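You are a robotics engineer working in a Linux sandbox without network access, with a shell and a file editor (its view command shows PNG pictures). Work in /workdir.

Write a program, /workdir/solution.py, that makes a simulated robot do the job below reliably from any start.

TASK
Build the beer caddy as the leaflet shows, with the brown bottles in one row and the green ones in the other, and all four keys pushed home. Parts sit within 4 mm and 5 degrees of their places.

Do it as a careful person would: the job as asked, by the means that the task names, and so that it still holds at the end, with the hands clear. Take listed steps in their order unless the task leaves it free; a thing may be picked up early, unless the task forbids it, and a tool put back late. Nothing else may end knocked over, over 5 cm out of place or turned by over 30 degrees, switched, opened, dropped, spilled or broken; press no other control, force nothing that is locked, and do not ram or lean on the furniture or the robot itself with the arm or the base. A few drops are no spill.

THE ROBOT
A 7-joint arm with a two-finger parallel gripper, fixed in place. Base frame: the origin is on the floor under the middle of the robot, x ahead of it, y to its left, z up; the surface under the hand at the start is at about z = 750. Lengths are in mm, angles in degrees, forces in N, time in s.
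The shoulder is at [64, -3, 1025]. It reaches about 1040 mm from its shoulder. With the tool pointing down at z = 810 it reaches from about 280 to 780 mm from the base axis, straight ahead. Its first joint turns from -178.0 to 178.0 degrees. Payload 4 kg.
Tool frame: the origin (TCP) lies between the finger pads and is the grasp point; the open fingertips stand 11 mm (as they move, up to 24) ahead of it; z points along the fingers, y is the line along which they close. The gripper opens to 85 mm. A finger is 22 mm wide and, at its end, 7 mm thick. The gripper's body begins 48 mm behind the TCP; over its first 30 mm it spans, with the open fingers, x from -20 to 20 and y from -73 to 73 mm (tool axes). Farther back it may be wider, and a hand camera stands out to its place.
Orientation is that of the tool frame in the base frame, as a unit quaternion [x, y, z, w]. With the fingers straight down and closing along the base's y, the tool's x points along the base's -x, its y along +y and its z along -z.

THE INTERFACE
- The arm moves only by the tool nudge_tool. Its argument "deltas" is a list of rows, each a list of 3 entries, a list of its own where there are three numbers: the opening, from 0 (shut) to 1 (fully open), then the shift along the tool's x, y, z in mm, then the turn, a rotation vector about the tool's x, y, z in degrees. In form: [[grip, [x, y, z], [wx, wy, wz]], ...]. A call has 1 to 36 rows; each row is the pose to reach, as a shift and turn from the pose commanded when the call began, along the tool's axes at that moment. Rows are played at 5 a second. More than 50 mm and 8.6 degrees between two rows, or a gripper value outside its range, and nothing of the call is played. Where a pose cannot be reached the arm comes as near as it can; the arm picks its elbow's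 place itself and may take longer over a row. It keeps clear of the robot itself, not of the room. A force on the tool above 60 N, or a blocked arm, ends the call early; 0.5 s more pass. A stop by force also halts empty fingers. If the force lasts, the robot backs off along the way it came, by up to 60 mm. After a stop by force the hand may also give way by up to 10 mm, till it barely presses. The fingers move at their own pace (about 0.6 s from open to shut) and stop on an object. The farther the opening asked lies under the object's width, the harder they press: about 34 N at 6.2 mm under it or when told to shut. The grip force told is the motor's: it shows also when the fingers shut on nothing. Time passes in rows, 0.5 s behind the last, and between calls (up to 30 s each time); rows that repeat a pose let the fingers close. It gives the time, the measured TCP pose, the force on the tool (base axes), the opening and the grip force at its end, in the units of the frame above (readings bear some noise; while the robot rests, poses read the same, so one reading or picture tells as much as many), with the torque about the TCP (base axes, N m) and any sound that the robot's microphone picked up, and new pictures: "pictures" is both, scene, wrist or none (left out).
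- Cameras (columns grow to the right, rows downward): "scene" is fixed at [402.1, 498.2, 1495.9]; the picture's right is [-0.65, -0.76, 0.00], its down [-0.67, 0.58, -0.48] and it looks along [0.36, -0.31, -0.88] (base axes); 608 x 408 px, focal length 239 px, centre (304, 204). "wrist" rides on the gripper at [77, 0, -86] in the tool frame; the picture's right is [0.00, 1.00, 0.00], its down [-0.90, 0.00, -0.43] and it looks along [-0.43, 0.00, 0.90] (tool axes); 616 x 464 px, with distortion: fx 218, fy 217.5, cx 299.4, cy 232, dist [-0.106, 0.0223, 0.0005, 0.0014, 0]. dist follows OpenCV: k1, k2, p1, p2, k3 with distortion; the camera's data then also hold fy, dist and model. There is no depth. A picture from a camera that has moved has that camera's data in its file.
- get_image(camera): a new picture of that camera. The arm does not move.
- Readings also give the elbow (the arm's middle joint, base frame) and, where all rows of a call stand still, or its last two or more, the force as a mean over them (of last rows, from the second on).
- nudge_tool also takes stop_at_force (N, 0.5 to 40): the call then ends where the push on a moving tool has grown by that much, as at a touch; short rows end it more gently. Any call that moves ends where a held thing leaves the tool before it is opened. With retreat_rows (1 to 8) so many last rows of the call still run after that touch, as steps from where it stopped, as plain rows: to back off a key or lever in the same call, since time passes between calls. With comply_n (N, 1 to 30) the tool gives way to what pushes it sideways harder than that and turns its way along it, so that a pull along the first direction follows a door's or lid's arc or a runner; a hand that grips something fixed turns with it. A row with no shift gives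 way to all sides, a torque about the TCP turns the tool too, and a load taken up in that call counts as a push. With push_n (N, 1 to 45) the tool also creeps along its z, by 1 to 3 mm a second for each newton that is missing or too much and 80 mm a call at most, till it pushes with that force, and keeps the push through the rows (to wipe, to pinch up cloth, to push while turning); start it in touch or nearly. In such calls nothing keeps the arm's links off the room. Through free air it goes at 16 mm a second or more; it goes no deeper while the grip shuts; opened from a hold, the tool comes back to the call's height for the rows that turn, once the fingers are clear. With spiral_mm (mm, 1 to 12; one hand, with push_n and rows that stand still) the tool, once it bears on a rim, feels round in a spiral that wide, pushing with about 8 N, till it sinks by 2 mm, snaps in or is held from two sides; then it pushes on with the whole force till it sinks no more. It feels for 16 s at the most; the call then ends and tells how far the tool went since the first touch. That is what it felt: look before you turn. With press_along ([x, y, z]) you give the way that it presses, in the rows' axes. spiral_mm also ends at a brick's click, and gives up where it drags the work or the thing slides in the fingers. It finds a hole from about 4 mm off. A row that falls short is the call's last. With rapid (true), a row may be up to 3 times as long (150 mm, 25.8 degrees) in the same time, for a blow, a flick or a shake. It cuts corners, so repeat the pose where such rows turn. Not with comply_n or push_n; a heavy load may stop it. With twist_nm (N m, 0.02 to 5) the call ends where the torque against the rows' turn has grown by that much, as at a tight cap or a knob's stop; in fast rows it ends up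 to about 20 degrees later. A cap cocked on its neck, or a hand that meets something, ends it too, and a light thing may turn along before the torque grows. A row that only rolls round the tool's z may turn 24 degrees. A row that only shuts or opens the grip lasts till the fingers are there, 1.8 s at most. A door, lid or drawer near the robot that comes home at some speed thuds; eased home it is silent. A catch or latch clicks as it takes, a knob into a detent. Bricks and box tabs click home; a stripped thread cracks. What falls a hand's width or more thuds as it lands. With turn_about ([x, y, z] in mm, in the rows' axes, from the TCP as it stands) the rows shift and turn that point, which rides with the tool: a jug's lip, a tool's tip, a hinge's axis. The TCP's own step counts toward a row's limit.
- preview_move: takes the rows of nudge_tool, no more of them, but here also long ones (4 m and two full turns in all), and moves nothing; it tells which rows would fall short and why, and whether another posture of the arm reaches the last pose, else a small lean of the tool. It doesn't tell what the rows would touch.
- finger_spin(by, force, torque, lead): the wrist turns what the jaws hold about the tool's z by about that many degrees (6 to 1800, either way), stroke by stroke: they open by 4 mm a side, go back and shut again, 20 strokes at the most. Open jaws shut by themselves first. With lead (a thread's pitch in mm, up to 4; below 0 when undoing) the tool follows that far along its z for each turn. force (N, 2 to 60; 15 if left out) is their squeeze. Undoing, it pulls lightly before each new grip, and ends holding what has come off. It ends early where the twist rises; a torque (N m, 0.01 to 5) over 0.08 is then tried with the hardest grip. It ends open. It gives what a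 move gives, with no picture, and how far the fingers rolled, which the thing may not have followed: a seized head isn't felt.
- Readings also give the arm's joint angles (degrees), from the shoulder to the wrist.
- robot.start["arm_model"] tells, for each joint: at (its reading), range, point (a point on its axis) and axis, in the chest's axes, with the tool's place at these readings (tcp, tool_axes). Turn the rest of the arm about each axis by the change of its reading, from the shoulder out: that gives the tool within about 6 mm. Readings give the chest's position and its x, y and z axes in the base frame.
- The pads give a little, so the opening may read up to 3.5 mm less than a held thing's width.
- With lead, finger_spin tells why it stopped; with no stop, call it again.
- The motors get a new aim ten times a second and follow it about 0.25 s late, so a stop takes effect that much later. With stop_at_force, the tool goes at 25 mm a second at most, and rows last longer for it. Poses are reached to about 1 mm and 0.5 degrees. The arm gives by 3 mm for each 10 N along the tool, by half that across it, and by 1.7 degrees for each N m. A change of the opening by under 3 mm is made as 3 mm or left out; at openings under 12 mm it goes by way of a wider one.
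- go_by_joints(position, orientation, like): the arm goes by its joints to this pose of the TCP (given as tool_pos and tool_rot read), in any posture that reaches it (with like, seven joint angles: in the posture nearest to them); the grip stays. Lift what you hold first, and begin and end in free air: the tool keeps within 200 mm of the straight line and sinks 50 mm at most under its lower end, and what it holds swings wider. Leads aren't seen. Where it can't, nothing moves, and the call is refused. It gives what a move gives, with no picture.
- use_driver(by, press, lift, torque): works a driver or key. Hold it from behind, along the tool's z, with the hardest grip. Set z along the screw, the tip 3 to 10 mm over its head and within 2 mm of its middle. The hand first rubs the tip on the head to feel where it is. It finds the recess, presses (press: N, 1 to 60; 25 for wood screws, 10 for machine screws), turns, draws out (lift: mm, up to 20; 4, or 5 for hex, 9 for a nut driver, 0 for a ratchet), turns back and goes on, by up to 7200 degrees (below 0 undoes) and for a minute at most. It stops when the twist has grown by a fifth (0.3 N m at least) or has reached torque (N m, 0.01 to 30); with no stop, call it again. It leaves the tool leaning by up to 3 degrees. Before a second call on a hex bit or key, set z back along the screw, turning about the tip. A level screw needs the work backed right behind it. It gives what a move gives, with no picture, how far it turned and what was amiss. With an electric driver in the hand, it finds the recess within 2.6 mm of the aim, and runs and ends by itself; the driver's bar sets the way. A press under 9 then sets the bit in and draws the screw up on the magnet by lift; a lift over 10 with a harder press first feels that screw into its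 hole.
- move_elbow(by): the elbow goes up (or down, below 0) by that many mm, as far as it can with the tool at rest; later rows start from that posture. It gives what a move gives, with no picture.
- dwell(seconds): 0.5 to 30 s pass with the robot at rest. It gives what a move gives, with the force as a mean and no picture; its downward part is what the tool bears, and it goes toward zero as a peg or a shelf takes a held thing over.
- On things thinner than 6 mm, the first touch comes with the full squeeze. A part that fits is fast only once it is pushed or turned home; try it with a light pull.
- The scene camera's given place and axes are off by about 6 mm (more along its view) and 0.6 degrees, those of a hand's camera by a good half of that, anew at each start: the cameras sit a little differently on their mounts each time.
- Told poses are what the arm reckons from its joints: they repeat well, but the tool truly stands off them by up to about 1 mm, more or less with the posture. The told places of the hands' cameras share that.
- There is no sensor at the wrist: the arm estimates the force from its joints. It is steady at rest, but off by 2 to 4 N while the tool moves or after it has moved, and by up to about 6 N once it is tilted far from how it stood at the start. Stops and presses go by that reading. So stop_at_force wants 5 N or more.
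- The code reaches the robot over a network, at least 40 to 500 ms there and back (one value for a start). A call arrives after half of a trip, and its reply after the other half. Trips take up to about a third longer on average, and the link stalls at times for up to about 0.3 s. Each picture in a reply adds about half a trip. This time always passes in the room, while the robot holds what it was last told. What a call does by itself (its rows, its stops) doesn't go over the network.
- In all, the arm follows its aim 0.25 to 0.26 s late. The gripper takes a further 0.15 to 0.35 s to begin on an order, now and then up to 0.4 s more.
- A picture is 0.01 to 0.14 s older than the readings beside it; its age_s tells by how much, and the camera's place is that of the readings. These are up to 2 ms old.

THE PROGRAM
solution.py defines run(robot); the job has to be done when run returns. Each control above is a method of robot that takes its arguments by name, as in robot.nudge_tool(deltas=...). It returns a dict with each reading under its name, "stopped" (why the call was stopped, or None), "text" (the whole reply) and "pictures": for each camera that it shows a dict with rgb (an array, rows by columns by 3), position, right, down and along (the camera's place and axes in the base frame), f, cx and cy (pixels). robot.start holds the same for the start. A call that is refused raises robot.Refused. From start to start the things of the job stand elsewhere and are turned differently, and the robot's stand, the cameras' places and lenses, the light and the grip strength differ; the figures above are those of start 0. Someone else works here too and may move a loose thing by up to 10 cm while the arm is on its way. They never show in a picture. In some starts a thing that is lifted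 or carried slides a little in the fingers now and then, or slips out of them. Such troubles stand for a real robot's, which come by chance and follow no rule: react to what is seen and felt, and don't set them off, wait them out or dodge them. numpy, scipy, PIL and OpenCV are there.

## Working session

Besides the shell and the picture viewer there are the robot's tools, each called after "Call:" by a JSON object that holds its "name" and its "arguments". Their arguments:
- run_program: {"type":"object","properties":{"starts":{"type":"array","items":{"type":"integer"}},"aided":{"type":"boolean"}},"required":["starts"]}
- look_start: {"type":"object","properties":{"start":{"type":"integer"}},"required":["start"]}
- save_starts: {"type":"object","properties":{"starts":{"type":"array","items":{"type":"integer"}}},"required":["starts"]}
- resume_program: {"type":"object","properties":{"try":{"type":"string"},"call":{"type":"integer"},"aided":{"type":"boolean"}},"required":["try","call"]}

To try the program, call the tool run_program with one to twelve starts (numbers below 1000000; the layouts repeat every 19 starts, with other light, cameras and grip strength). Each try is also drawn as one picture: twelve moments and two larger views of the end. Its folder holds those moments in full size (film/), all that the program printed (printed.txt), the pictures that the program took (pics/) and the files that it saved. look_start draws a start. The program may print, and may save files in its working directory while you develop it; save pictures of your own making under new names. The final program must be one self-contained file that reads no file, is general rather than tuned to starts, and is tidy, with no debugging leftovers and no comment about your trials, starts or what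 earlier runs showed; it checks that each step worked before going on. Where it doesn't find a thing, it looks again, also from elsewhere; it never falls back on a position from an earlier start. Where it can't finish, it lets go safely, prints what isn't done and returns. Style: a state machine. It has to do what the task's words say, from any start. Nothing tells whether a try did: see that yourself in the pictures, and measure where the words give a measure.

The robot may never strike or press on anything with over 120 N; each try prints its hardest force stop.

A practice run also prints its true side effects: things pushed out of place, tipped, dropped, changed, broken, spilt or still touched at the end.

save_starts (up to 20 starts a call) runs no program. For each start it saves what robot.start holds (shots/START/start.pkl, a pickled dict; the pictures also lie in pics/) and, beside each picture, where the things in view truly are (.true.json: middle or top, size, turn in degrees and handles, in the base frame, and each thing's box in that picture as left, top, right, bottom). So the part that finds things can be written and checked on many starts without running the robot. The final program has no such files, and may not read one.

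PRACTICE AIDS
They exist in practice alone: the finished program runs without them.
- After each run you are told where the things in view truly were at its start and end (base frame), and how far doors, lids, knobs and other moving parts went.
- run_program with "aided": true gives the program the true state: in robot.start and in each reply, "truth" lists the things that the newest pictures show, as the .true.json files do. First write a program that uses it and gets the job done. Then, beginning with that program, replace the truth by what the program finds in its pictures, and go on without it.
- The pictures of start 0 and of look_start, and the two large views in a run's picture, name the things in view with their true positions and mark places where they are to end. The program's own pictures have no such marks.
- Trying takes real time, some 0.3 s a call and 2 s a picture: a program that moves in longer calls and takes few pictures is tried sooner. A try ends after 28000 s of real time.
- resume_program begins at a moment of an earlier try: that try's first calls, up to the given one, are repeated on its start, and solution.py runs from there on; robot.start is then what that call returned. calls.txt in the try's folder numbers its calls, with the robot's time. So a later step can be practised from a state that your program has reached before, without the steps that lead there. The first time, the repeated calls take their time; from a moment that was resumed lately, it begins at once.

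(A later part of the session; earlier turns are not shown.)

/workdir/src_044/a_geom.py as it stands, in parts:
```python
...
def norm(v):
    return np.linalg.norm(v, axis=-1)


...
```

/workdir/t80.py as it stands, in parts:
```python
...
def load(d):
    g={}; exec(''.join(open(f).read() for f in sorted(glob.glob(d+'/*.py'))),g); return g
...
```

Call:
{"name": "run_program", "arguments": {"starts": [110,111,112,113,114,115,116,117,118,119,120,121]}}

```text
start 110: the program ran to its end; ended at 1871 s after 708 calls; force stops 0; side effects: none; picture: runs/044_start110/film.png
truly, at the start (base frame, mm): caddy floor middle [473.0, 92.0, 763.0], turned 165.0 degrees; caddy end middle [480.0, -380.0, 892.0], turned -90.0 degrees; caddy side middle [480.0, -292.0, 798.0], turned 0.0 degrees; short divider middle [400.0, -160.0, 788.0], turned -90.0 degrees; caddy end middle [480.0, -336.0, 892.0], turned -90.0 degrees; caddy side middle [480.0, -248.0, 798.0], turned 0.0 degrees; short divider middle [560.0, -160.0, 788.0], turned -90.0 degrees; long divider middle [480.0, -204.0, 790.0], turned 0.0 degrees; caddy handle middle [465.0, 330.0, 778.0], turned -3.0 degrees; wedge key middle [315.0, 204.0, 757.0], turned -59.0 degrees; wedge key middle [429.0, 243.0, 772.0], turned 80.0 degrees; wedge key middle [387.0, 257.0, 780.0], turned -26.0 degrees; wedge key middle [644.0, 219.0, 772.0], turned 54.0 degrees; amber ale bottle middle [375.0, 394.0, 853.0], turned -108.0 degrees; amber ale bottle middle [469.0, 399.0, 853.0], turned -93.0 degrees; amber ale bottle middle [545.0, 390.0, 853.0], turned -157.0 degrees
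truly, at the end (base frame, mm): caddy floor middle [448.0, 57.0, 763.0], turned -90.0 degrees; caddy end middle [447.0, 160.0, 884.0], turned -90.0 degrees; caddy side middle [515.0, 57.0, 825.0], turned 90.0 degrees; short divider middle [448.0, 90.0, 806.0], turned -90.0 degrees; caddy end middle [448.0, -45.0, 884.0], turned -90.0 degrees; caddy side middle [380.0, 57.0, 825.0], turned 90.0 degrees; short divider middle [448.0, 24.0, 806.0], turned -90.0 degrees; caddy handle middle [448.0, 58.0, 996.0], turned -90.0 degrees; wedge key middle [448.0, -59.0, 1004.0], turned -90.0 degrees; wedge key middle [448.0, 173.0, 1004.0], turned 90.0 degrees; wedge key middle [448.0, 174.0, 776.0], turned -90.0 degrees; amber ale bottle middle [480.0, 57.0, 871.0], turned -153.0 degrees; amber ale bottle middle [480.0, 123.0, 871.0], turned -123.0 degrees; amber ale bottle middle [479.0, -7.0, 871.0], turned 158.0 degrees; pale ale bottle middle [414.0, -7.0, 871.0], turned -111.0 degrees; pale ale bottle middle [413.0, 123.0, 871.0], turned 174.0 degrees
Trouble: there is no free way
Trouble: there is no free way
Trouble: there is no free way
Trouble: there is no free way
Trouble: there is no free way

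start 111: the program ran to its end; ended at 1607 s after 627 calls; force stops 0; side effects: none; picture: runs/044_start111/film.png
truly, at the start (base frame, mm): caddy floor middle [606.0, -30.0, 763.0], turned 24.0 degrees; caddy end middle [611.0, -452.0, 892.0], turned -85.0 degrees; caddy side middle [604.0, -365.0, 798.0], turned 5.0 degrees; short divider middle [513.0, -240.0, 788.0], turned -85.0 degrees; caddy end middle [607.0, -409.0, 892.0], turned -85.0 degrees; caddy side middle [600.0, -321.0, 798.0], turned 5.0 degrees; short divider middle [672.0, -226.0, 788.0], turned -85.0 degrees; long divider middle [596.0, -277.0, 790.0], turned 5.0 degrees; caddy handle middle [580.0, 230.0, 778.0], turned -3.0 degrees; wedge key middle [392.0, 172.0, 757.0], turned 17.0 degrees; wedge key middle [535.0, 156.0, 782.0], turned 117.0 degrees; wedge key middle [584.0, 192.0, 780.0], turned 172.0 degrees; wedge key middle [722.0, 126.0, 772.0], turned 90.0 degrees; amber ale bottle middle [478.0, 304.0, 853.0], turned -93.0 degrees; amber ale bottle middle [618.0, 285.0, 853.0], turned -1.0 degrees; amber ale bottle middle [688.0, 293.0, 853.0], turned -93.0 degrees
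truly, at the end (base frame, mm): caddy floor middle [496.0, -27.0, 763.0], turned -90.0 degrees; caddy end middle [496.0, 75.0, 884.0], turned -90.0 degrees; caddy side middle [428.0, -27.0, 825.0], turned 90.0 degrees; short divider middle [496.0, -60.0, 806.0], turned -89.0 degrees; caddy end middle [495.0, -129.0, 884.0], turned -90.0 degrees; caddy side middle [564.0, -28.0, 825.0], turned 90.0 degrees; short divider middle [496.0, 6.0, 806.0], turned -90.0 degrees; long divider middle [496.0, -27.0, 803.0], turned 90.0 degrees; caddy handle middle [496.0, -27.0, 996.0], turned 90.0 degrees; wedge key middle [496.0, 89.0, 1004.0], turned -90.0 degrees; wedge key middle [496.0, -143.0, 1004.0], turned 90.0 degrees; wedge key middle [495.0, 89.0, 776.0], turned -90.0 degrees; wedge key middle [495.0, -143.0, 776.0], turned 90.0 degrees; amber ale bottle middle [529.0, -91.0, 871.0], turned -138.0 degrees; amber ale bottle middle [528.0, 38.0, 871.0], turned -16.0 degrees; amber ale bottle middle [530.0, -28.0, 871.0], turned -123.0 degrees

start 112: the program ran to its end; ended at 1459 s after 588 calls; force stops 0; side effects: none; picture: runs/044_start112/film.png
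truly, at the start (base frame, mm): caddy floor middle [465.0, -90.0, 763.0], turned -1.0 degrees; caddy end middle [561.0, -534.0, 892.0], turned -85.0 degrees; caddy side middle [553.0, -447.0, 798.0], turned 5.0 degrees; short divider middle [461.0, -323.0, 788.0], turned -85.0 degrees; caddy end middle [557.0, -491.0, 892.0], turned -85.0 degrees; caddy side middle [549.0, -403.0, 798.0], turned 5.0 degrees; short divider middle [620.0, -308.0, 788.0], turned -85.0 degrees; long divider middle [545.0, -359.0, 790.0], turned 5.0 degrees; caddy handle middle [535.0, 181.0, 778.0], turned 1.0 degrees; wedge key middle [417.0, 124.0, 782.0], turned -89.0 degrees; wedge key middle [376.0, 252.0, 780.0], turned 26.0 degrees; wedge key middle [514.0, 102.0, 780.0], turned -35.0 degrees; wedge key middle [660.0, 71.0, 772.0], turned -169.0 degrees; amber ale bottle middle [429.0, 247.0, 853.0], turned -89.0 degrees; amber ale bottle middle [534.0, 250.0, 853.0], turned -89.0 degrees; amber ale bottle middle [639.0, 252.0, 853.0], turned -89.0 degrees
truly, at the end (base frame, mm): caddy floor middle [444.0, -97.0, 763.0], turned -90.0 degrees; caddy end middle [444.0, 5.0, 884.0], turned -90.0 degrees; caddy side middle [377.0, -96.0, 825.0], turned 90.0 degrees; caddy end middle [444.0, -199.0, 884.0], turned -90.0 degrees; caddy side middle [512.0, -97.0, 825.0], turned 90.0 degrees; caddy handle middle [445.0, -97.0, 996.0], turned 90.0 degrees; wedge key middle [445.0, -213.0, 1004.0], turned 89.0 degrees; wedge key middle [445.0, 19.0, 1004.0], turned 90.0 degrees; wedge key middle [444.0, -213.0, 776.0], turned -90.0 degrees; wedge key middle [445.0, 19.0, 776.0], turned -90.0 degrees; amber ale bottle middle [478.0, -97.0, 871.0], turned -134.0 degrees; amber ale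 bottle middle [478.0, -32.0, 871.0], turned -119.0 degrees; amber ale bottle middle [477.0, -162.0, 871.0], turned -133.0 degrees; pale ale bottle middle [411.0, -32.0, 871.0], turned -133.0 degrees; pale ale bottle middle [411.0, -162.0, 871.0], turned 47.0 degrees; pale ale bottle middle [411.0, -97.0, 871.0], turned -87.0 degrees

start 113: the program ran to its end; ended at 2528 s after 961 calls; force stops 0; side effects: caddy key0 on the floor; picture: runs/044_start113/film.png
truly, at the start (base frame, mm): caddy floor middle [635.0, 54.0, 763.0], turned 81.0 degrees; caddy end middle [561.0, -381.0, 892.0], turned -92.0 degrees; caddy side middle [564.0, -293.0, 798.0], turned -2.0 degrees; short divider middle [488.0, -159.0, 788.0], turned -92.0 degrees; caddy end middle [562.0, -337.0, 892.0], turned -92.0 degrees; caddy side middle [565.0, -249.0, 798.0], turned -2.0 degrees; short divider middle [648.0, -164.0, 788.0], turned -92.0 degrees; long divider middle [567.0, -205.0, 790.0], turned -2.0 degrees; caddy handle middle [589.0, 316.0, 778.0], turned -4.0 degrees; wedge key middle [592.0, 198.0, 757.0], turned -91.0 degrees; wedge key middle [516.0, 195.0, 761.0], turned -7.0 degrees; wedge key middle [407.0, 308.0, 772.0], turned -171.0 degrees; wedge key middle [791.0, 362.0, 772.0], turned 24.0 degrees; amber ale bottle middle [508.0, 377.0, 853.0], turned 171.0 degrees; amber ale bottle middle [624.0, 381.0, 853.0], turned -94.0 degrees; amber ale bottle middle [698.0, 378.0, 853.0], turned -94.0 degrees
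truly, at the end (base frame, mm): caddy floor middle [495.0, 48.0, 763.0], turned 90.0 degrees; caddy end middle [496.0, -55.0, 884.0], turned -90.0 degrees; caddy side middle [563.0, 48.0, 825.0], turned 90.0 degrees; short divider middle [496.0, 15.0, 806.0], turned -89.0 degrees; caddy end middle [494.0, 150.0, 884.0], turned -90.0 degrees; caddy side middle [428.0, 47.0, 825.0], turned -90.0 degrees; short divider middle [495.0, 81.0, 806.0], turned -90.0 degrees; long divider middle [495.0, 49.0, 803.0], turned -90.0 degrees; caddy handle middle [495.0, 47.0, 996.0], turned 91.0 degrees; wedge key middle [496.0, -68.0, 776.0], turned 90.0 degrees; wedge key middle [496.0, -69.0, 1004.0], turned 90.0 degrees; amber ale bottle middle [461.0, 114.0, 871.0], turned 138.0 degrees; amber ale bottle middle [463.0, -17.0, 871.0], turned -157.0 degrees; amber ale bottle middle [462.0, 47.0, 871.0], turned -93.0 degrees; pale ale bottle middle [526.0, 115.0, 871.0], turned 39.0 degrees; pale ale bottle middle [529.0, -15.0, 871.0], turned -39.0 degrees
Trouble: the arm was stopped on its way
Trouble: the arm was stopped on its way
Trouble: the arm was stopped on its way
Trouble: there is no way to go on with the handle key
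Trouble: there is no way to go on with the handle key
Trouble: there is no way to go on with the handle key
Trouble: there is no way to go on with the handle key
Trouble: there is no way to go on with the handle key
Trouble: there is no way to go on with the handle key
Trouble: there is no way to go on with the handle key
Trouble: there is no way to go on with the handle key
Trouble: there is no way to go on with the handle key
Trouble: the key is not where it was
Trouble: there is no way to go on with the handle key
Trouble: there is no way to go on with the handle key
Not done: handle key

start 114: the program ran to its end; ended at 1616 s after 667 calls; force stops 0; side effects: none; picture: runs/044_start114/film.png
truly, at the start (base frame, mm): caddy floor middle [512.0, 131.0, 763.0], turned 25.0 degrees; caddy end middle [528.0, -338.0, 892.0], turned -95.0 degrees; caddy side middle [536.0, -250.0, 798.0], turned -5.0 degrees; short divider middle [468.0, -111.0, 788.0], turned -95.0 degrees; caddy end middle [532.0, -294.0, 892.0], turned -95.0 degrees; caddy side middle [540.0, -206.0, 798.0], turned -5.0 degrees; short divider middle [627.0, -125.0, 788.0], turned -95.0 degrees; long divider middle [544.0, -162.0, 790.0], turned -5.0 degrees; caddy handle middle [528.0, 377.0, 778.0], turned 1.0 degrees; wedge key middle [545.0, 341.0, 780.0], turned 67.0 degrees; wedge key middle [439.0, 284.0, 772.0], turned -126.0 degrees; wedge key middle [448.0, 329.0, 780.0], turned 47.0 degrees; wedge key middle [717.0, 402.0, 772.0], turned -33.0 degrees; amber ale bottle middle [447.0, 447.0, 853.0], turned -144.0 degrees; amber ale bottle middle [527.0, 446.0, 853.0], turned -89.0 degrees; amber ale bottle middle [632.0, 448.0, 853.0], turned -89.0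 degrees
truly, at the end (base frame, mm): caddy floor middle [521.0, 97.0, 763.0], turned 80.0 degrees; caddy end middle [503.0, -4.0, 884.0], turned -100.0 degrees; caddy side middle [454.0, 109.0, 825.0], turned -100.0 degrees; short divider middle [515.0, 65.0, 806.0], turned -100.0 degrees; caddy end middle [539.0, 198.0, 884.0], turned -100.0 degrees; caddy side middle [588.0, 85.0, 825.0], turned -100.0 degrees; short divider middle [527.0, 130.0, 806.0], turned -100.0 degrees; long divider middle [521.0, 98.0, 803.0], turned 80.0 degrees; caddy handle middle [521.0, 97.0, 996.0], turned 80.0 degrees; wedge key middle [501.0, -17.0, 1004.0], turned -100.0 degrees; wedge key middle [541.0, 212.0, 776.0], turned 80.0 degrees; wedge key middle [541.0, 211.0, 1004.0], turned -99.0 degrees; amber ale bottle middle [500.0, 168.0, 871.0], turned 176.0 degrees; amber ale bottle middle [477.0, 40.0, 871.0], turned -159.0 degrees; amber ale bottle middle [487.0, 104.0, 871.0], turned -113.0 degrees; pale ale bottle middle [563.0, 156.0, 871.0], turned -156.0 degrees

start 115: the program ran to its end; ended at 1708 s after 679 calls; force stops 0; side effects: none; picture: runs/044_start115/film.png
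truly, at the start (base frame, mm): caddy floor middle [518.0, -25.0, 763.0], turned -30.0 degrees; caddy end middle [487.0, -414.0, 892.0], turned -85.0 degrees; caddy side middle [480.0, -327.0, 798.0], turned 5.0 degrees; short divider middle [390.0, -202.0, 788.0], turned -85.0 degrees; caddy end middle [484.0, -371.0, 892.0], turned -85.0 degrees; caddy side middle [477.0, -283.0, 798.0], turned 5.0 degrees; short divider middle [549.0, -189.0, 788.0], turned -85.0 degrees; long divider middle [473.0, -239.0, 790.0], turned 5.0 degrees; caddy handle middle [502.0, 276.0, 778.0], turned -1.0 degrees; wedge key middle [573.0, 315.0, 780.0], turned 153.0 degrees; wedge key middle [336.0, 255.0, 772.0], turned 88.0 degrees; wedge key middle [572.0, 163.0, 757.0], turned -53.0 degrees; wedge key middle [621.0, 170.0, 772.0], turned -37.0 degrees; amber ale bottle middle [407.0, 338.0, 853.0], turned -74.0 degrees; amber ale bottle middle [503.0, 345.0, 853.0], turned -91.0 degrees; amber ale bottle middle [639.0, 344.0, 853.0], turned 72.0 degrees
truly, at the end (base frame, mm): caddy floor middle [421.0, 8.0, 763.0], turned -90.0 degrees; caddy end middle [421.0, -94.0, 884.0], turned -90.0 degrees; caddy side middle [353.0, 8.0, 825.0], turned 90.0 degrees; short divider middle [421.0, -25.0, 806.0], turned -90.0 degrees; caddy end middle [422.0, 110.0, 884.0], turned -90.0 degrees; caddy side middle [489.0, 8.0, 825.0], turned 90.0 degrees; short divider middle [421.0, 41.0, 806.0], turned -90.0 degrees; long divider middle [421.0, 8.0, 803.0], turned 90.0 degrees; caddy handle middle [421.0, 8.0, 996.0], turned -90.0 degrees; wedge key middle [420.0, -108.0, 1004.0], turned -90.0 degrees; wedge key middle [421.0, 124.0, 1004.0], turned 90.0 degrees; wedge key middle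 [421.0, 124.0, 776.0], turned -90.0 degrees; amber ale bottle middle [388.0, 73.0, 871.0], turned -103.0 degrees; amber ale bottle middle [386.0, -56.0, 871.0], turned -133.0 degrees; amber ale bottle middle [388.0, 8.0, 871.0], turned 42.0 degrees; pale ale bottle middle [455.0, 72.0, 871.0], turned -137.0 degrees

start 116: the program ran to its end; ended at 1933 s after 705 calls; force stops 0; side effects: none; picture: runs/044_start116/film.png
truly, at the start (base frame, mm): caddy floor middle [513.0, -92.0, 763.0], turned 36.0 degrees; caddy end middle [506.0, -487.0, 892.0], turned -88.0 degrees; caddy side middle [502.0, -399.0, 798.0], turned 2.0 degrees; short divider middle [418.0, -270.0, 788.0], turned -88.0 degrees; caddy end middle [504.0, -443.0, 892.0], turned -88.0 degrees; caddy side middle [501.0, -355.0, 798.0], turned 2.0 degrees; short divider middle [578.0, -265.0, 788.0], turned -88.0 degrees; long divider middle [499.0, -311.0, 790.0], turned 2.0 degrees; caddy handle middle [480.0, 221.0, 778.0], turned 0.0 degrees; wedge key middle [564.0, 116.0, 761.0], turned 20.0 degrees; wedge key middle [398.0, 186.0, 780.0], turned 94.0 degrees; wedge key middle [520.0, 167.0, 782.0], turned -90.0 degrees; wedge key middle [637.0, 116.0, 772.0], turned 5.0 degrees; amber ale bottle middle [375.0, 290.0, 853.0], turned -90.0 degrees; amber ale bottle middle [480.0, 290.0, 853.0], turned -90.0 degrees; amber ale bottle middle [762.0, 296.0, 777.0], turned 84.0 degrees
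truly, at the end (base frame, mm): caddy floor middle [446.0, -46.0, 763.0], turned 89.0 degrees; caddy end middle [445.0, -148.0, 884.0], turned -91.0 degrees; caddy side middle [514.0, -47.0, 825.0], turned 89.0 degrees; caddy end middle [448.0, 56.0, 884.0], turned -91.0 degrees; caddy side middle [379.0, -45.0, 825.0], turned 89.0 degrees; caddy handle middle [447.0, -46.0, 996.0], turned 89.0 degrees; wedge key middle [446.0, -162.0, 1004.0], turned 89.0 degrees; wedge key middle [448.0, 70.0, 1004.0], turned -91.0 degrees; wedge key middle [444.0, -163.0, 776.0], turned -92.0 degrees; amber ale bottle middle [415.0, 20.0, 871.0], turned -136.0 degrees; amber ale bottle middle [412.0, -111.0, 871.0], turned -136.0 degrees; amber ale bottle middle [414.0, -46.0, 871.0], turned 131.0 degrees; pale ale bottle middle [478.0, -110.0, 871.0], turned 45.0 degrees; pale ale bottle middle [481.0, 17.0, 871.0], turned -139.0 degrees; pale ale bottle middle [479.0, -47.0, 871.0], turned -39.0 degrees
Trouble: the arm was stopped on its way

start 117: the program ran to its end; ended at 1845 s after 658 calls; force stops 0; side effects: none; picture: runs/044_start117/film.png
truly, at the start (base frame, mm): caddy floor middle [611.0, 6.0, 763.0], turned -172.0 degrees; caddy end middle [563.0, -405.0, 892.0], turned -96.0 degrees; caddy side middle [571.0, -317.0, 798.0], turned -6.0 degrees; short divider middle [505.0, -178.0, 788.0], turned -96.0 degrees; caddy end middle [567.0, -361.0, 892.0], turned -96.0 degrees; caddy side middle [576.0, -274.0, 798.0], turned -6.0 degrees; short divider middle [664.0, -194.0, 788.0], turned -96.0 degrees; long divider middle [580.0, -230.0, 790.0], turned -6.0 degrees; caddy handle middle [580.0, 279.0, 778.0], turned -2.0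 degrees; wedge key middle [588.0, 207.0, 780.0], turned -179.0 degrees; wedge key middle [483.0, 161.0, 757.0], turned 117.0 degrees; wedge key middle [658.0, 200.0, 769.0], turned 72.0 degrees; wedge key middle [732.0, 198.0, 780.0], turned -82.0 degrees; amber ale bottle middle [478.0, 352.0, 853.0], turned -92.0 degrees; amber ale bottle middle [604.0, 338.0, 853.0], turned -96.0 degrees; amber ale bottle middle [704.0, 352.0, 853.0], turned -39.0 degrees
truly, at the end (base frame, mm): caddy floor middle [520.0, 20.0, 763.0], turned -100.0 degrees; caddy end middle [502.0, -81.0, 884.0], turned -100.0 degrees; caddy side middle [587.0, 7.0, 825.0], turned 80.0 degrees; short divider middle [526.0, 52.0, 806.0], turned -101.0 degrees; caddy end middle [538.0, 120.0, 884.0], turned -100.0 degrees; caddy side middle [453.0, 31.0, 825.0], turned -100.0 degrees; short divider middle [514.0, -13.0, 806.0], turned -100.0 degrees; long divider middle [520.0, 20.0, 803.0], turned -100.0 degrees; caddy handle middle [520.0, 19.0, 996.0], turned 80.0 degrees; wedge key middle [499.0, -95.0, 776.0], turned -100.0 degrees; wedge key middle [499.0, -95.0, 1004.0], turned -101.0 degrees; wedge key middle [540.0, 133.0, 1004.0], turned 79.0 degrees; amber ale bottle middle [474.0, -39.0, 871.0], turned -132.0 degrees; amber ale bottle middle [498.0, 91.0, 871.0], turned -121.0 degrees; amber ale bottle middle [489.0, 27.0, 871.0], turned -49.0 degrees; pale ale bottle middle [565.0, 78.0, 871.0], turned -51.0 degrees

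start 118: the program ran to its end; ended at 1511 s after 652 calls; force stops 0; side effects: none; picture: runs/044_start118/film.png
truly, at the start (base frame, mm): caddy floor middle [527.0, -99.0, 763.0], turned 92.0 degrees; caddy end middle [481.0, -526.0, 892.0], turned -88.0 degrees; caddy side middle [479.0, -438.0, 798.0], turned 2.0 degrees; short divider middle [395.0, -308.0, 788.0], turned -88.0 degrees; caddy end middle [480.0, -482.0, 892.0], turned -88.0 degrees; caddy side middle [477.0, -394.0, 798.0], turned 2.0 degrees; short divider middle [555.0, -304.0, 788.0], turned -88.0 degrees; long divider middle [476.0, -350.0, 790.0], turned 2.0 degrees; caddy handle middle [473.0, 183.0, 778.0], turned 0.0 degrees; wedge key middle [353.0, 129.0, 782.0], turned -90.0 degrees; wedge key middle [550.0, 248.0, 780.0], turned -172.0 degrees; wedge key middle [395.0, 103.0, 780.0], turned 107.0 degrees; wedge key middle [659.0, 149.0, 772.0], turned -94.0 degrees; amber ale bottle middle [328.0, 256.0, 853.0], turned 160.0 degrees; amber ale bottle middle [473.0, 252.0, 853.0], turned -90.0 degrees; amber ale bottle middle [551.0, 110.0, 853.0], turned -54.0 degrees
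truly, at the end (base frame, mm): caddy floor middle [421.0, -103.0, 763.0], turned 92.0 degrees; caddy end middle [424.0, -205.0, 884.0], turned -88.0 degrees; caddy side middle [488.0, -101.0, 825.0], turned 92.0 degrees; caddy end middle [417.0, -1.0, 884.0], turned -88.0 degrees; caddy side middle [353.0, -106.0, 825.0], turned 92.0 degrees; long divider middle [421.0, -103.0, 803.0], turned 92.0 degrees; caddy handle middle [420.0, -103.0, 996.0], turned 92.0 degrees; wedge key middle [417.0, 13.0, 1004.0], turned -88.0 degrees; wedge key middle [424.0, -218.0, 1004.0], turned 92.0 degrees; wedge key middle [425.0, -219.0, 776.0], turned 91.0 degrees; wedge key middle [417.0, 13.0, 776.0], turned -89.0 degrees; amber ale bottle middle [388.0, -168.0, 871.0], turned 101.0 degrees; amber ale bottle middle [387.0, -104.0, 871.0], turned -148.0 degrees; amber ale bottle middle [385.0, -39.0, 871.0], turned -82.0 degrees; pale ale bottle middle [452.0, -103.0, 871.0], turned -148.0 degrees; pale ale bottle middle [456.0, -167.0, 871.0], turned -148.0 degrees
Trouble: the hand touched something
Trouble: the arm was stopped on its way
Trouble: the arm was stopped on its way
Trouble: the arm was stopped on its way
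Trouble: the arm was stopped on its way

start 119: the program ran to its end; ended at 1771 s after 721 calls; force stops 0; side effects: none; picture: runs/044_start119/film.png
truly, at the start (base frame, mm): caddy floor middle [541.0, -53.0, 763.0], turned -20.0 degrees; caddy end middle [498.0, -483.0, 892.0], turned -89.0 degrees; caddy side middle [497.0, -395.0, 798.0], turned 1.0 degrees; short divider middle [415.0, -264.0, 788.0], turned -89.0 degrees; caddy end middle [498.0, -439.0, 892.0], turned -89.0 degrees; caddy side middle [496.0, -351.0, 798.0], turned 1.0 degrees; short divider middle [575.0, -262.0, 788.0], turned -89.0 degrees; long divider middle [496.0, -307.0, 790.0], turned 1.0 degrees; caddy handle middle [480.0, 221.0, 778.0], turned 0.0 degrees; wedge key middle [556.0, 184.0, 780.0], turned 160.0 degrees; wedge key middle [481.0, 164.0, 780.0], turned 73.0 degrees; wedge key middle [281.0, 210.0, 761.0], turned 100.0 degrees; wedge key middle [669.0, 144.0, 772.0], turned 124.0 degrees; amber ale bottle middle [324.0, 297.0, 853.0], turned 171.0 degrees; amber ale bottle middle [455.0, 300.0, 853.0], turned 56.0 degrees; amber ale bottle middle [566.0, 286.0, 853.0], turned 95.0 degrees
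truly, at the end (base frame, mm): caddy floor middle [445.0, -49.0, 763.0], turned -90.0 degrees; caddy end middle [444.0, -151.0, 884.0], turned -90.0 degrees; caddy side middle [512.0, -49.0, 825.0], turned 90.0 degrees; caddy end middle [445.0, 54.0, 884.0], turned -90.0 degrees; caddy side middle [377.0, -48.0, 825.0], turned 90.0 degrees; caddy handle middle [445.0, -48.0, 996.0], turned 90.0 degrees; wedge key middle [446.0, 67.0, 1004.0], turned 90.0 degrees; wedge key middle [444.0, -164.0, 1004.0], turned 90.0 degrees; wedge key middle [445.0, -165.0, 776.0], turned 90.0 degrees; amber ale bottle middle [410.0, -114.0, 871.0], turned 111.0 degrees; amber ale bottle middle [411.0, -48.0, 871.0], turned 11.0 degrees; amber ale bottle middle [411.0, 17.0, 871.0], turned 61.0 degrees; pale ale bottle middle [477.0, 16.0, 871.0], turned -135.0 degrees; pale ale bottle middle [477.0, -113.0, 871.0], turned 178.0 degrees; pale ale bottle middle [477.0, -49.0, 871.0], turned -135.0 degrees
Trouble: the arm was stopped on its way

start 120: the program ran to its end; ended at 1666 s after 707 calls; force stops 0; side effects: none; picture: runs/044_start120/film.png
truly, at the start (base frame, mm): caddy floor middle [416.0, -146.0, 763.0], turned 29.0 degrees; caddy end middle [506.0, -536.0, 892.0], turned -89.0 degrees; caddy side middle [504.0, -448.0, 798.0], turned 1.0 degrees; short divider middle [421.0, -318.0, 788.0], turned -89.0 degrees; caddy end middle [505.0, -492.0, 892.0], turned -89.0 degrees; caddy side middle [503.0, -404.0, 798.0], turned 1.0 degrees; short divider middle [581.0, -314.0, 788.0], turned -89.0 degrees; long divider middle [502.0, -360.0, 790.0], turned 1.0 degrees; caddy handle middle [480.0, 171.0, 778.0], turned 0.0 degrees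; wedge key middle [351.0, 84.0, 772.0], turned 0.0 degrees; wedge key middle [426.0, 247.0, 780.0], turned 154.0 degrees; wedge key middle [469.0, 91.0, 780.0], turned -31.0 degrees; wedge key middle [662.0, 175.0, 772.0], turned 98.0 degrees; amber ale bottle middle [375.0, 240.0, 853.0], turned -90.0 degrees; amber ale bottle middle [480.0, 240.0, 853.0], turned -90.0 degrees; amber ale bottle middle [615.0, 239.0, 853.0], turned 176.0 degrees
truly, at the end (base frame, mm): caddy floor middle [471.0, -102.0, 763.0], turned 90.0 degrees; caddy end middle [472.0, -204.0, 884.0], turned -90.0 degrees; caddy side middle [539.0, -101.0, 825.0], turned 90.0 degrees; caddy end middle [471.0, 1.0, 884.0], turned -90.0 degrees; caddy side middle [403.0, -102.0, 825.0], turned 90.0 degrees; caddy handle middle [472.0, -101.0, 996.0], turned 90.0 degrees; wedge key middle [471.0, 15.0, 1004.0], turned 91.0 degrees; wedge key middle [473.0, -217.0, 1004.0], turned -89.0 degrees; wedge key middle [472.0, -218.0, 776.0], turned 90.0 degrees; wedge key middle [470.0, 14.0, 776.0], turned -90.0 degrees; amber ale bottle middle [438.0, -101.0, 871.0], turned -150.0 degrees; amber ale bottle middle [437.0, -36.0, 871.0], turned -135.0 degrees; amber ale bottle middle [437.0, -167.0, 871.0], turned 130.0 degrees; pale ale bottle middle [504.0, -36.0, 871.0], turned -135.0 degrees; pale ale bottle middle [503.0, -165.0, 871.0], turned 128.0 degrees; pale ale bottle middle [504.0, -100.0, 871.0], turned 133.0 degrees
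Trouble: the part does not go in
Trouble: the arm was stopped on its way

start 121: the program ran to its end; ended at 3153 s after 1175 calls; force stops 0; side effects: none; picture: runs/044_start121/film.png
truly, at the start (base frame, mm): caddy floor middle [591.0, -41.0, 763.0], turned 17.0 degrees; caddy end middle [517.0, -470.0, 892.0], turned -91.0 degrees; caddy side middle [519.0, -382.0, 798.0], turned -1.0 degrees; short divider middle [442.0, -248.0, 788.0], turned -91.0 degrees; caddy end middle [518.0, -426.0, 892.0], turned -91.0 degrees; caddy side middle [520.0, -338.0, 798.0], turned -1.0 degrees; short divider middle [602.0, -251.0, 788.0], turned -91.0 degrees; long divider middle [521.0, -294.0, 790.0], turned -1.0 degrees; caddy handle middle [530.0, 221.0, 778.0], turned 0.0 degrees; wedge key middle [361.0, 299.0, 772.0], turned -136.0 degrees; wedge key middle [373.0, 107.0, 757.0], turned 77.0 degrees; wedge key middle [605.0, 131.0, 762.0], turned 57.0 degrees; wedge key middle [708.0, 169.0, 772.0], turned -81.0 degrees; amber ale bottle middle [425.0, 290.0, 853.0], turned -90.0 degrees; amber ale bottle middle [450.0, 156.0, 853.0], turned -142.0 degrees; amber ale bottle middle [635.0, 290.0, 853.0], turned -90.0 degrees
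truly, at the end (base frame, mm): caddy floor middle [492.0, -29.0, 763.0], turned -96.0 degrees; caddy end middle [502.0, 72.0, 884.0], turned -96.0 degrees; caddy side middle [424.0, -23.0, 825.0], turned 84.0 degrees; short divider middle [495.0, 4.0, 806.0], turned -96.0 degrees; caddy end middle [482.0, -131.0, 884.0], turned -96.0 degrees; caddy side middle [559.0, -36.0, 825.0], turned 84.0 degrees; short divider middle [489.0, -62.0, 806.0], turned -96.0 degrees; long divider middle [492.0, -29.0, 803.0], turned 84.0 degrees; caddy handle middle [492.0, -29.0, 996.0], turned -96.0 degrees; wedge key middle [503.0, 86.0, 776.0], turned -96.0 degrees; wedge key middle [504.0, 87.0, 1004.0], turned -95.0 degrees; wedge key middle [481.0, -144.0, 1004.0], turned 84.0 degrees; wedge key middle [481.0, -145.0, 776.0], turned -95.0 degrees; amber ale bottle middle [530.0, 32.0, 871.0], turned -126.0 degrees; amber ale bottle middle [519.0, -97.0, 871.0], turned -173.0 degrees; amber ale bottle middle [526.0, -31.0, 871.0], turned -110.0 degrees
Trouble: the fingers missed the floor
Trouble: the arm was stopped on its way
Trouble: the key is not where it was
Trouble: there is no way to go on with the floor key
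Trouble: the caddy is not where it was
Trouble: the caddy is not where it was
Trouble: the arm was stopped on its way
```

```bash
cd /workdir; ls runs/044_start118; grep -v "nudge_tool$\|get_image$\|move_elbow$" runs/044_start118/calls.txt | head -20; for s in 98 99 100 101 102 103 104 105 106 107 108 109; do echo -n "$s: "; cat runs/037_start$s/printed.txt | sort | uniq -c | tr '\n' ';'; echo; done; ls runs/044_start118/pics | head -5; cat runs/044_start118/pics/$(ls runs/044_start118/pics | grep json | sed -n 30p)
```

```text
calls.txt
film
film.png
pics
printed.txt
solution.py
3 11.2 s go_by_joints
456 1047.3 s go_by_joints
98:       4 Trouble: the part does not go in;
99: 
100: 
101: 
102:       2 Trouble: there is no free way;
103: 
104:       1 Trouble: the arm was stopped on its way;      1 Trouble: the hand touched something;
105:       1 Trouble: the arm was stopped on its way;      1 Trouble: the hand touched something;
106:       3 Trouble: the arm was stopped on its way;
107:       1 Not done: end, floor key, floor key, side, side, long divider, short divider, short divider, brown bottle, brown bottle, brown bottle, green bottle, green bottle, green bottle, handle into one end, handle into the other end, handle key, handle key;      1 Trouble: the arm was stopped on its way;     11 Trouble: there is no way to go on with the end;
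108:       1 Trouble: the hand touched something;      1 Trouble: the part is stuck;      1 Trouble: the side has slid too far in the fingers;
109:       1 Not done: handle key;      1 Trouble: the hand touched something;      1 Trouble: the key is not where it was;      2 Trouble: the part is stuck;     11 Trouble: there is no way to go on with the handle key;
000_scene.json
000_scene.png
000_wrist.json
000_wrist.png
001_wrist.json
{"position": [460.3, -3.3, 1111.9], "right": [0.0214, -0.9997, -0.003], "down": [-0.9718, -0.0215, 0.2345], "along": [-0.2345, -0.0022, -0.9721], "f": 218.0, "cx": 299.4, "cy": 232.0, "fy": 217.5, "dist": [-0.106, 0.0223, 0.0005, 0.0014, 0], "model": "radial", "age_s": 0.103}
```

View /workdir/runs/044_start113/film.png

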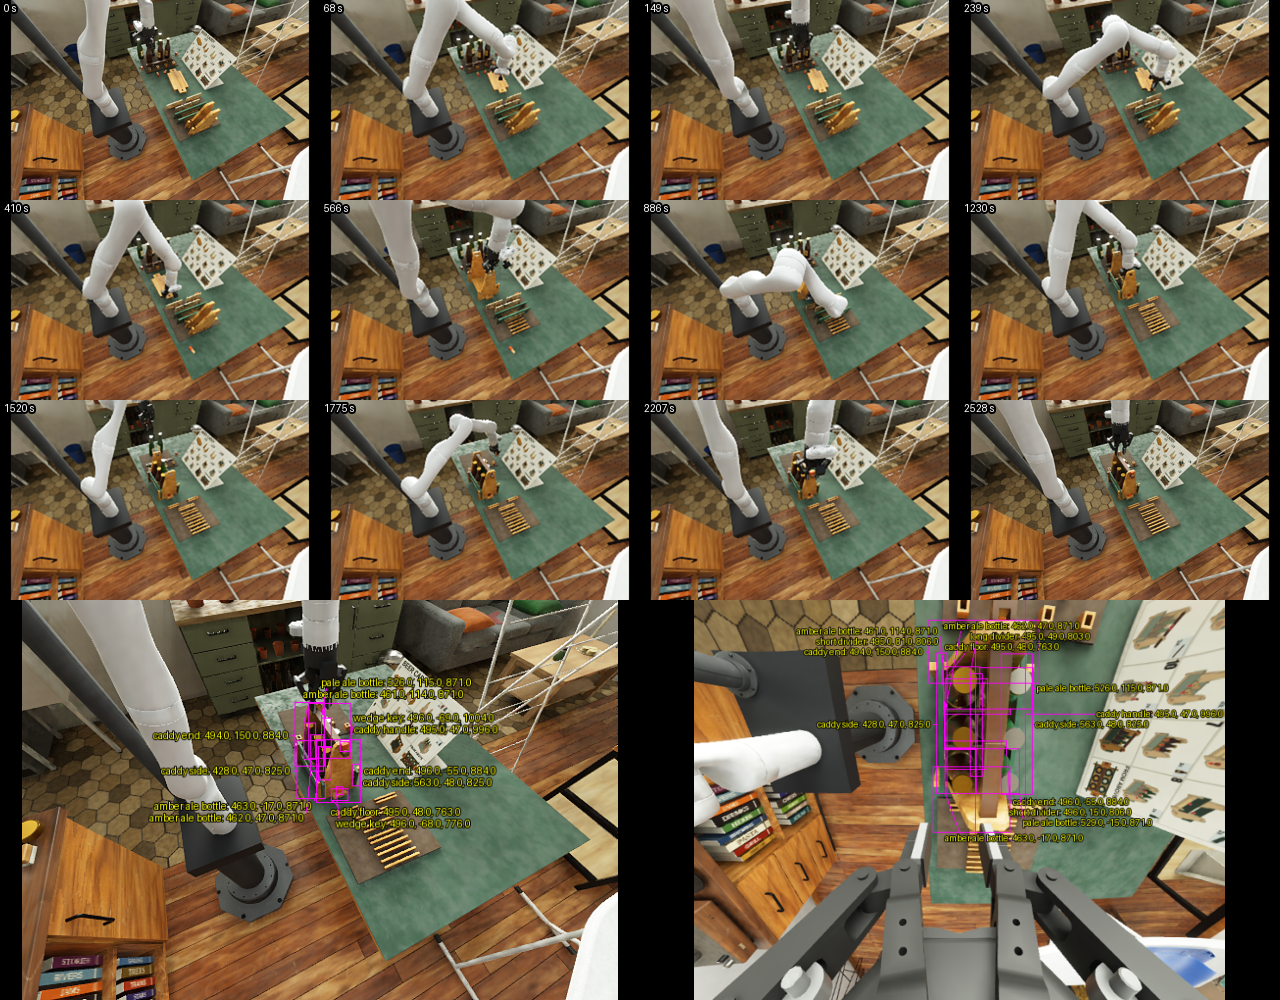

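```bash
cd /workdir && cat > tl.py <<'E'
# tl.py RUN.start from_s to_s [show idx...] : timeline of pictures
import sys,json,glob,numpy as np,cv2
run='/workdir/runs/'+sys.argv[1].replace('.','_start'); a,b=float(sys.argv[2]),float(sys.argv[3])
calls=[l.split() for l in open(run+'/calls.txt')]; n=0; last=0; out=[]
for c in calls:
    if c[-1]=='get_image':
        n+=1; f=glob.glob(run+'/pics/%03d_wrist.json'%n)
        if f and a<=float(c[1])<=b:
            j=json.load(open(f[0])); R=np.array([j['right'],j['down'],j['along']]).T
            M=np.array([[0,1,0],[-.9,0,-.43],[-.43,0,.9]]).T; M/=np.linalg.norm(M,axis=0); T=R@M.T
            p=np.array(j['position'])-T@np.array([77,0,-86])
            print('pic',n,'call',c[0],'(+%d)'%(int(c[0])-last),'t',c[1],'tcp',p.round(),'z',T[:,2].round(2))
        last=int(c[0])
ims=[]
for k in sys.argv[4:]:
    im=cv2.imread(run+'/pics/%03d_wrist.png'%int(k)); cv2.putText(im,k,(8,28),0,0.9,(0,255,255),2); ims.append(im)
if ims:
    while len(ims)%3: ims.append(ims[0]*0)
    cv2.imwrite('/workdir/v/a.png',np.vstack([np.hstack(ims[i:i+3]) for i in range(0,len(ims),3)]))
E
python3 tl.py 044.113 100 720
```

```text
pic 15 call 34 (+2) t 116.5 tcp [ 541.  329. 1080.] z [ 0.01 -0.   -1.  ]
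pic 17 call 41 (+4) t 128.2 tcp [ 601.   59. 1080.] z [ 0.  0. -1.]
pic 20 call 51 (+2) t 151.8 tcp [ 471.  180. 1130.] z [-0.  0. -1.]
pic 22 call 55 (+2) t 157.4 tcp [ 470. -150. 1130.] z [ 0. -0. -1.]
pic 27 call 68 (+4) t 214.4 tcp [616.  19. 895.] z [ 0.21  0.37 -0.91]
pic 32 call 83 (+2) t 243.3 tcp [637.  92. 896.] z [-0.   -0.42 -0.91]
pic 35 call 98 (+11) t 274.2 tcp [616.  52. 900.] z [ 0. -0. -1.]
pic 37 call 104 (+4) t 287.5 tcp [656.  19. 896.] z [-0.21  0.36 -0.91]
pic 42 call 123 (+2) t 336.7 tcp [527. 178. 871.] z [-0.21  0.36 -0.91]
pic 44 call 127 (+2) t 341.8 tcp [527. 213. 871.] z [-0.21 -0.36 -0.91]
pic 48 call 139 (+4) t 399.4 tcp [515. 181. 827.] z [-0.  0. -1.]
pic 53 call 160 (+2) t 446.4 tcp [515. 181. 777.] z [-0.  0. -1.]
pic 60 call 180 (+3) t 473.6 tcp [ 430. -281. 1129.] z [ 0. -0. -1.]
pic 63 call 190 (+3) t 493.0 tcp [ 451.   -0. 1130.] z [-0.  0. -1.]
pic 65 call 194 (+2) t 505.1 tcp [ 431.  329. 1130.] z [-0.  0. -1.]
pic 67 call 203 (+2) t 517.5 tcp [ 431.  469. 1110.] z [-0. -0. -1.]
pic 70 call 209 (+2) t 524.6 tcp [ 541.  329. 1080.] z [ 0.  0. -1.]
pic 72 call 215 (+3) t 537.6 tcp [ 601.   60. 1080.] z [ 0.  0. -1.]
pic 74 call 222 (+5) t 554.2 tcp [ 471.  179. 1130.] z [-0. -0. -1.]
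pic 77 call 230 (+3) t 569.7 tcp [ 471. -150. 1130.] z [-0. -0. -1.]
pic 81 call 243 (+3) t 604.2 tcp [527.  -5. 867.] z [ 0.21  0.36 -0.91]
pic 86 call 266 (+4) t 660.5 tcp [555.  23. 867.] z [-0.37 -0.21 -0.91]
pic 89 call 276 (+4) t 689.2 tcp [538.  12. 825.] z [ 0. -0. -1.]
pic 94 call 290 (+2) t 716.9 tcp [537.  13. 775.] z [ 0. -0. -1.]
```

```bash
cd /workdir && ls runs/044_start113/pics | grep png | tr '\n' ' ' | cut -c1-1500; echo; grep -c get_image runs/044_start113/calls.txt; sed -n 95,182p runs/044_start113/calls.txt | awk '{printf "%s:%s%s ",$1,$2,($4=="get_image"?"*":"")}'; python3 tl.py 044.113 0 0 42 48 53 60 63 77
```

```text
000_scene.png 000_wrist.png 001_wrist.png 005_wrist.png 007_wrist.png 010_wrist.png 012_wrist.png 015_wrist.png 017_wrist.png 020_wrist.png 022_wrist.png 027_wrist.png 032_wrist.png 035_wrist.png 037_wrist.png 042_wrist.png 044_wrist.png 048_wrist.png 053_wrist.png 060_wrist.png 063_wrist.png 065_wrist.png 067_wrist.png 070_wrist.png 072_wrist.png 074_wrist.png 077_wrist.png 081_wrist.png 086_wrist.png 089_wrist.png 094_wrist.png 099_wrist.png 1001_wrist.png 1005_wrist.png 1007_wrist.png 1009_wrist.png 1011_wrist.png 1013_wrist.png 1015_wrist.png 1017_wrist.png 1019_wrist.png 101_wrist.png 103_wrist.png 105_wrist.png 107_wrist.png 120_wrist.png 122_wrist.png 127_wrist.png 131_wrist.png 142_wrist.png 144_wrist.png 146_wrist.png 148_wrist.png 150_wrist.png 152_wrist.png 155_wrist.png 157_wrist.png 162_wrist.png 166_wrist.png 170_wrist.png 179_wrist.png 183_wrist.png 187_wrist.png 189_wrist.png 191_wrist.png 199_wrist.png 201_wrist.png 203_wrist.png 205_wrist.png 207_wrist.png 210_wrist.png 213_wrist.png 218_wrist.png 221_wrist.png 223_wrist.png 225_wrist.png 233_wrist.png 235_wrist.png 237_wrist.png 239_wrist.png 241_wrist.png 244_wrist.png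 248_wrist.png 250_wrist.png 255_wrist.png 257_wrist.png 260_wrist.png 264_wrist.png 266_wrist.png 269_wrist.png 275_wrist.png 278_wrist.png 282_wrist.png 286_wrist.png 288_wrist.png 298_wrist.png 302_wrist.png 305_wrist.png 309_wrist.png 313_wrist.png 320_wrist.png 322_wrist.png 324_wrist.png 326_wrist.png 328_wrist.png 330_wrist.png 332_wri

299
95:264.4 96:267.2 97:274.1 98:274.2* 99:277.9 100:278.0* 101:280.7 102:284.1 103:287.4 104:287.5* 105:288.6 106:291.6 107:292.9 108:293.0* 109:296.1 110:308.8 111:312.6 112:316.5 113:319.3 114:320.6 115:322.2 116:325.9 117:326.0* 118:329.2 119:329.3* 120:333.5 121:333.6* 122:336.6 123:336.7* 124:340.1 125:340.2* 126:341.7 127:341.8* 128:345.2 129:345.3* 130:348.3 131:348.4* 132:381.7 133:384.8 134:393.5 135:393.6* 136:394.8 137:397.6 138:399.3 139:399.4* 140:401.0 141:409.8 142:410.0* 143:411.7 144:412.7 145:414.2 146:415.2 147:416.2 148:419.0 149:422.3 150:425.1 151:425.3* 152:426.9 153:429.8 154:431.1 155:431.2* 156:434.3 157:438.5 158:438.6* 159:446.3 160:446.4* 161:449.9 162:450.0* 163:451.7 164:453.5 165:454.5 166:455.6 167:458.2 168:459.6 169:459.7* 170:461.7 171:461.8* 172:464.0 173:464.2* 174:466.1 175:466.3* 176:468.2 177:468.4* 178:470.6 179:473.5 180:473.6* 181:478.2 182:481.6 
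```

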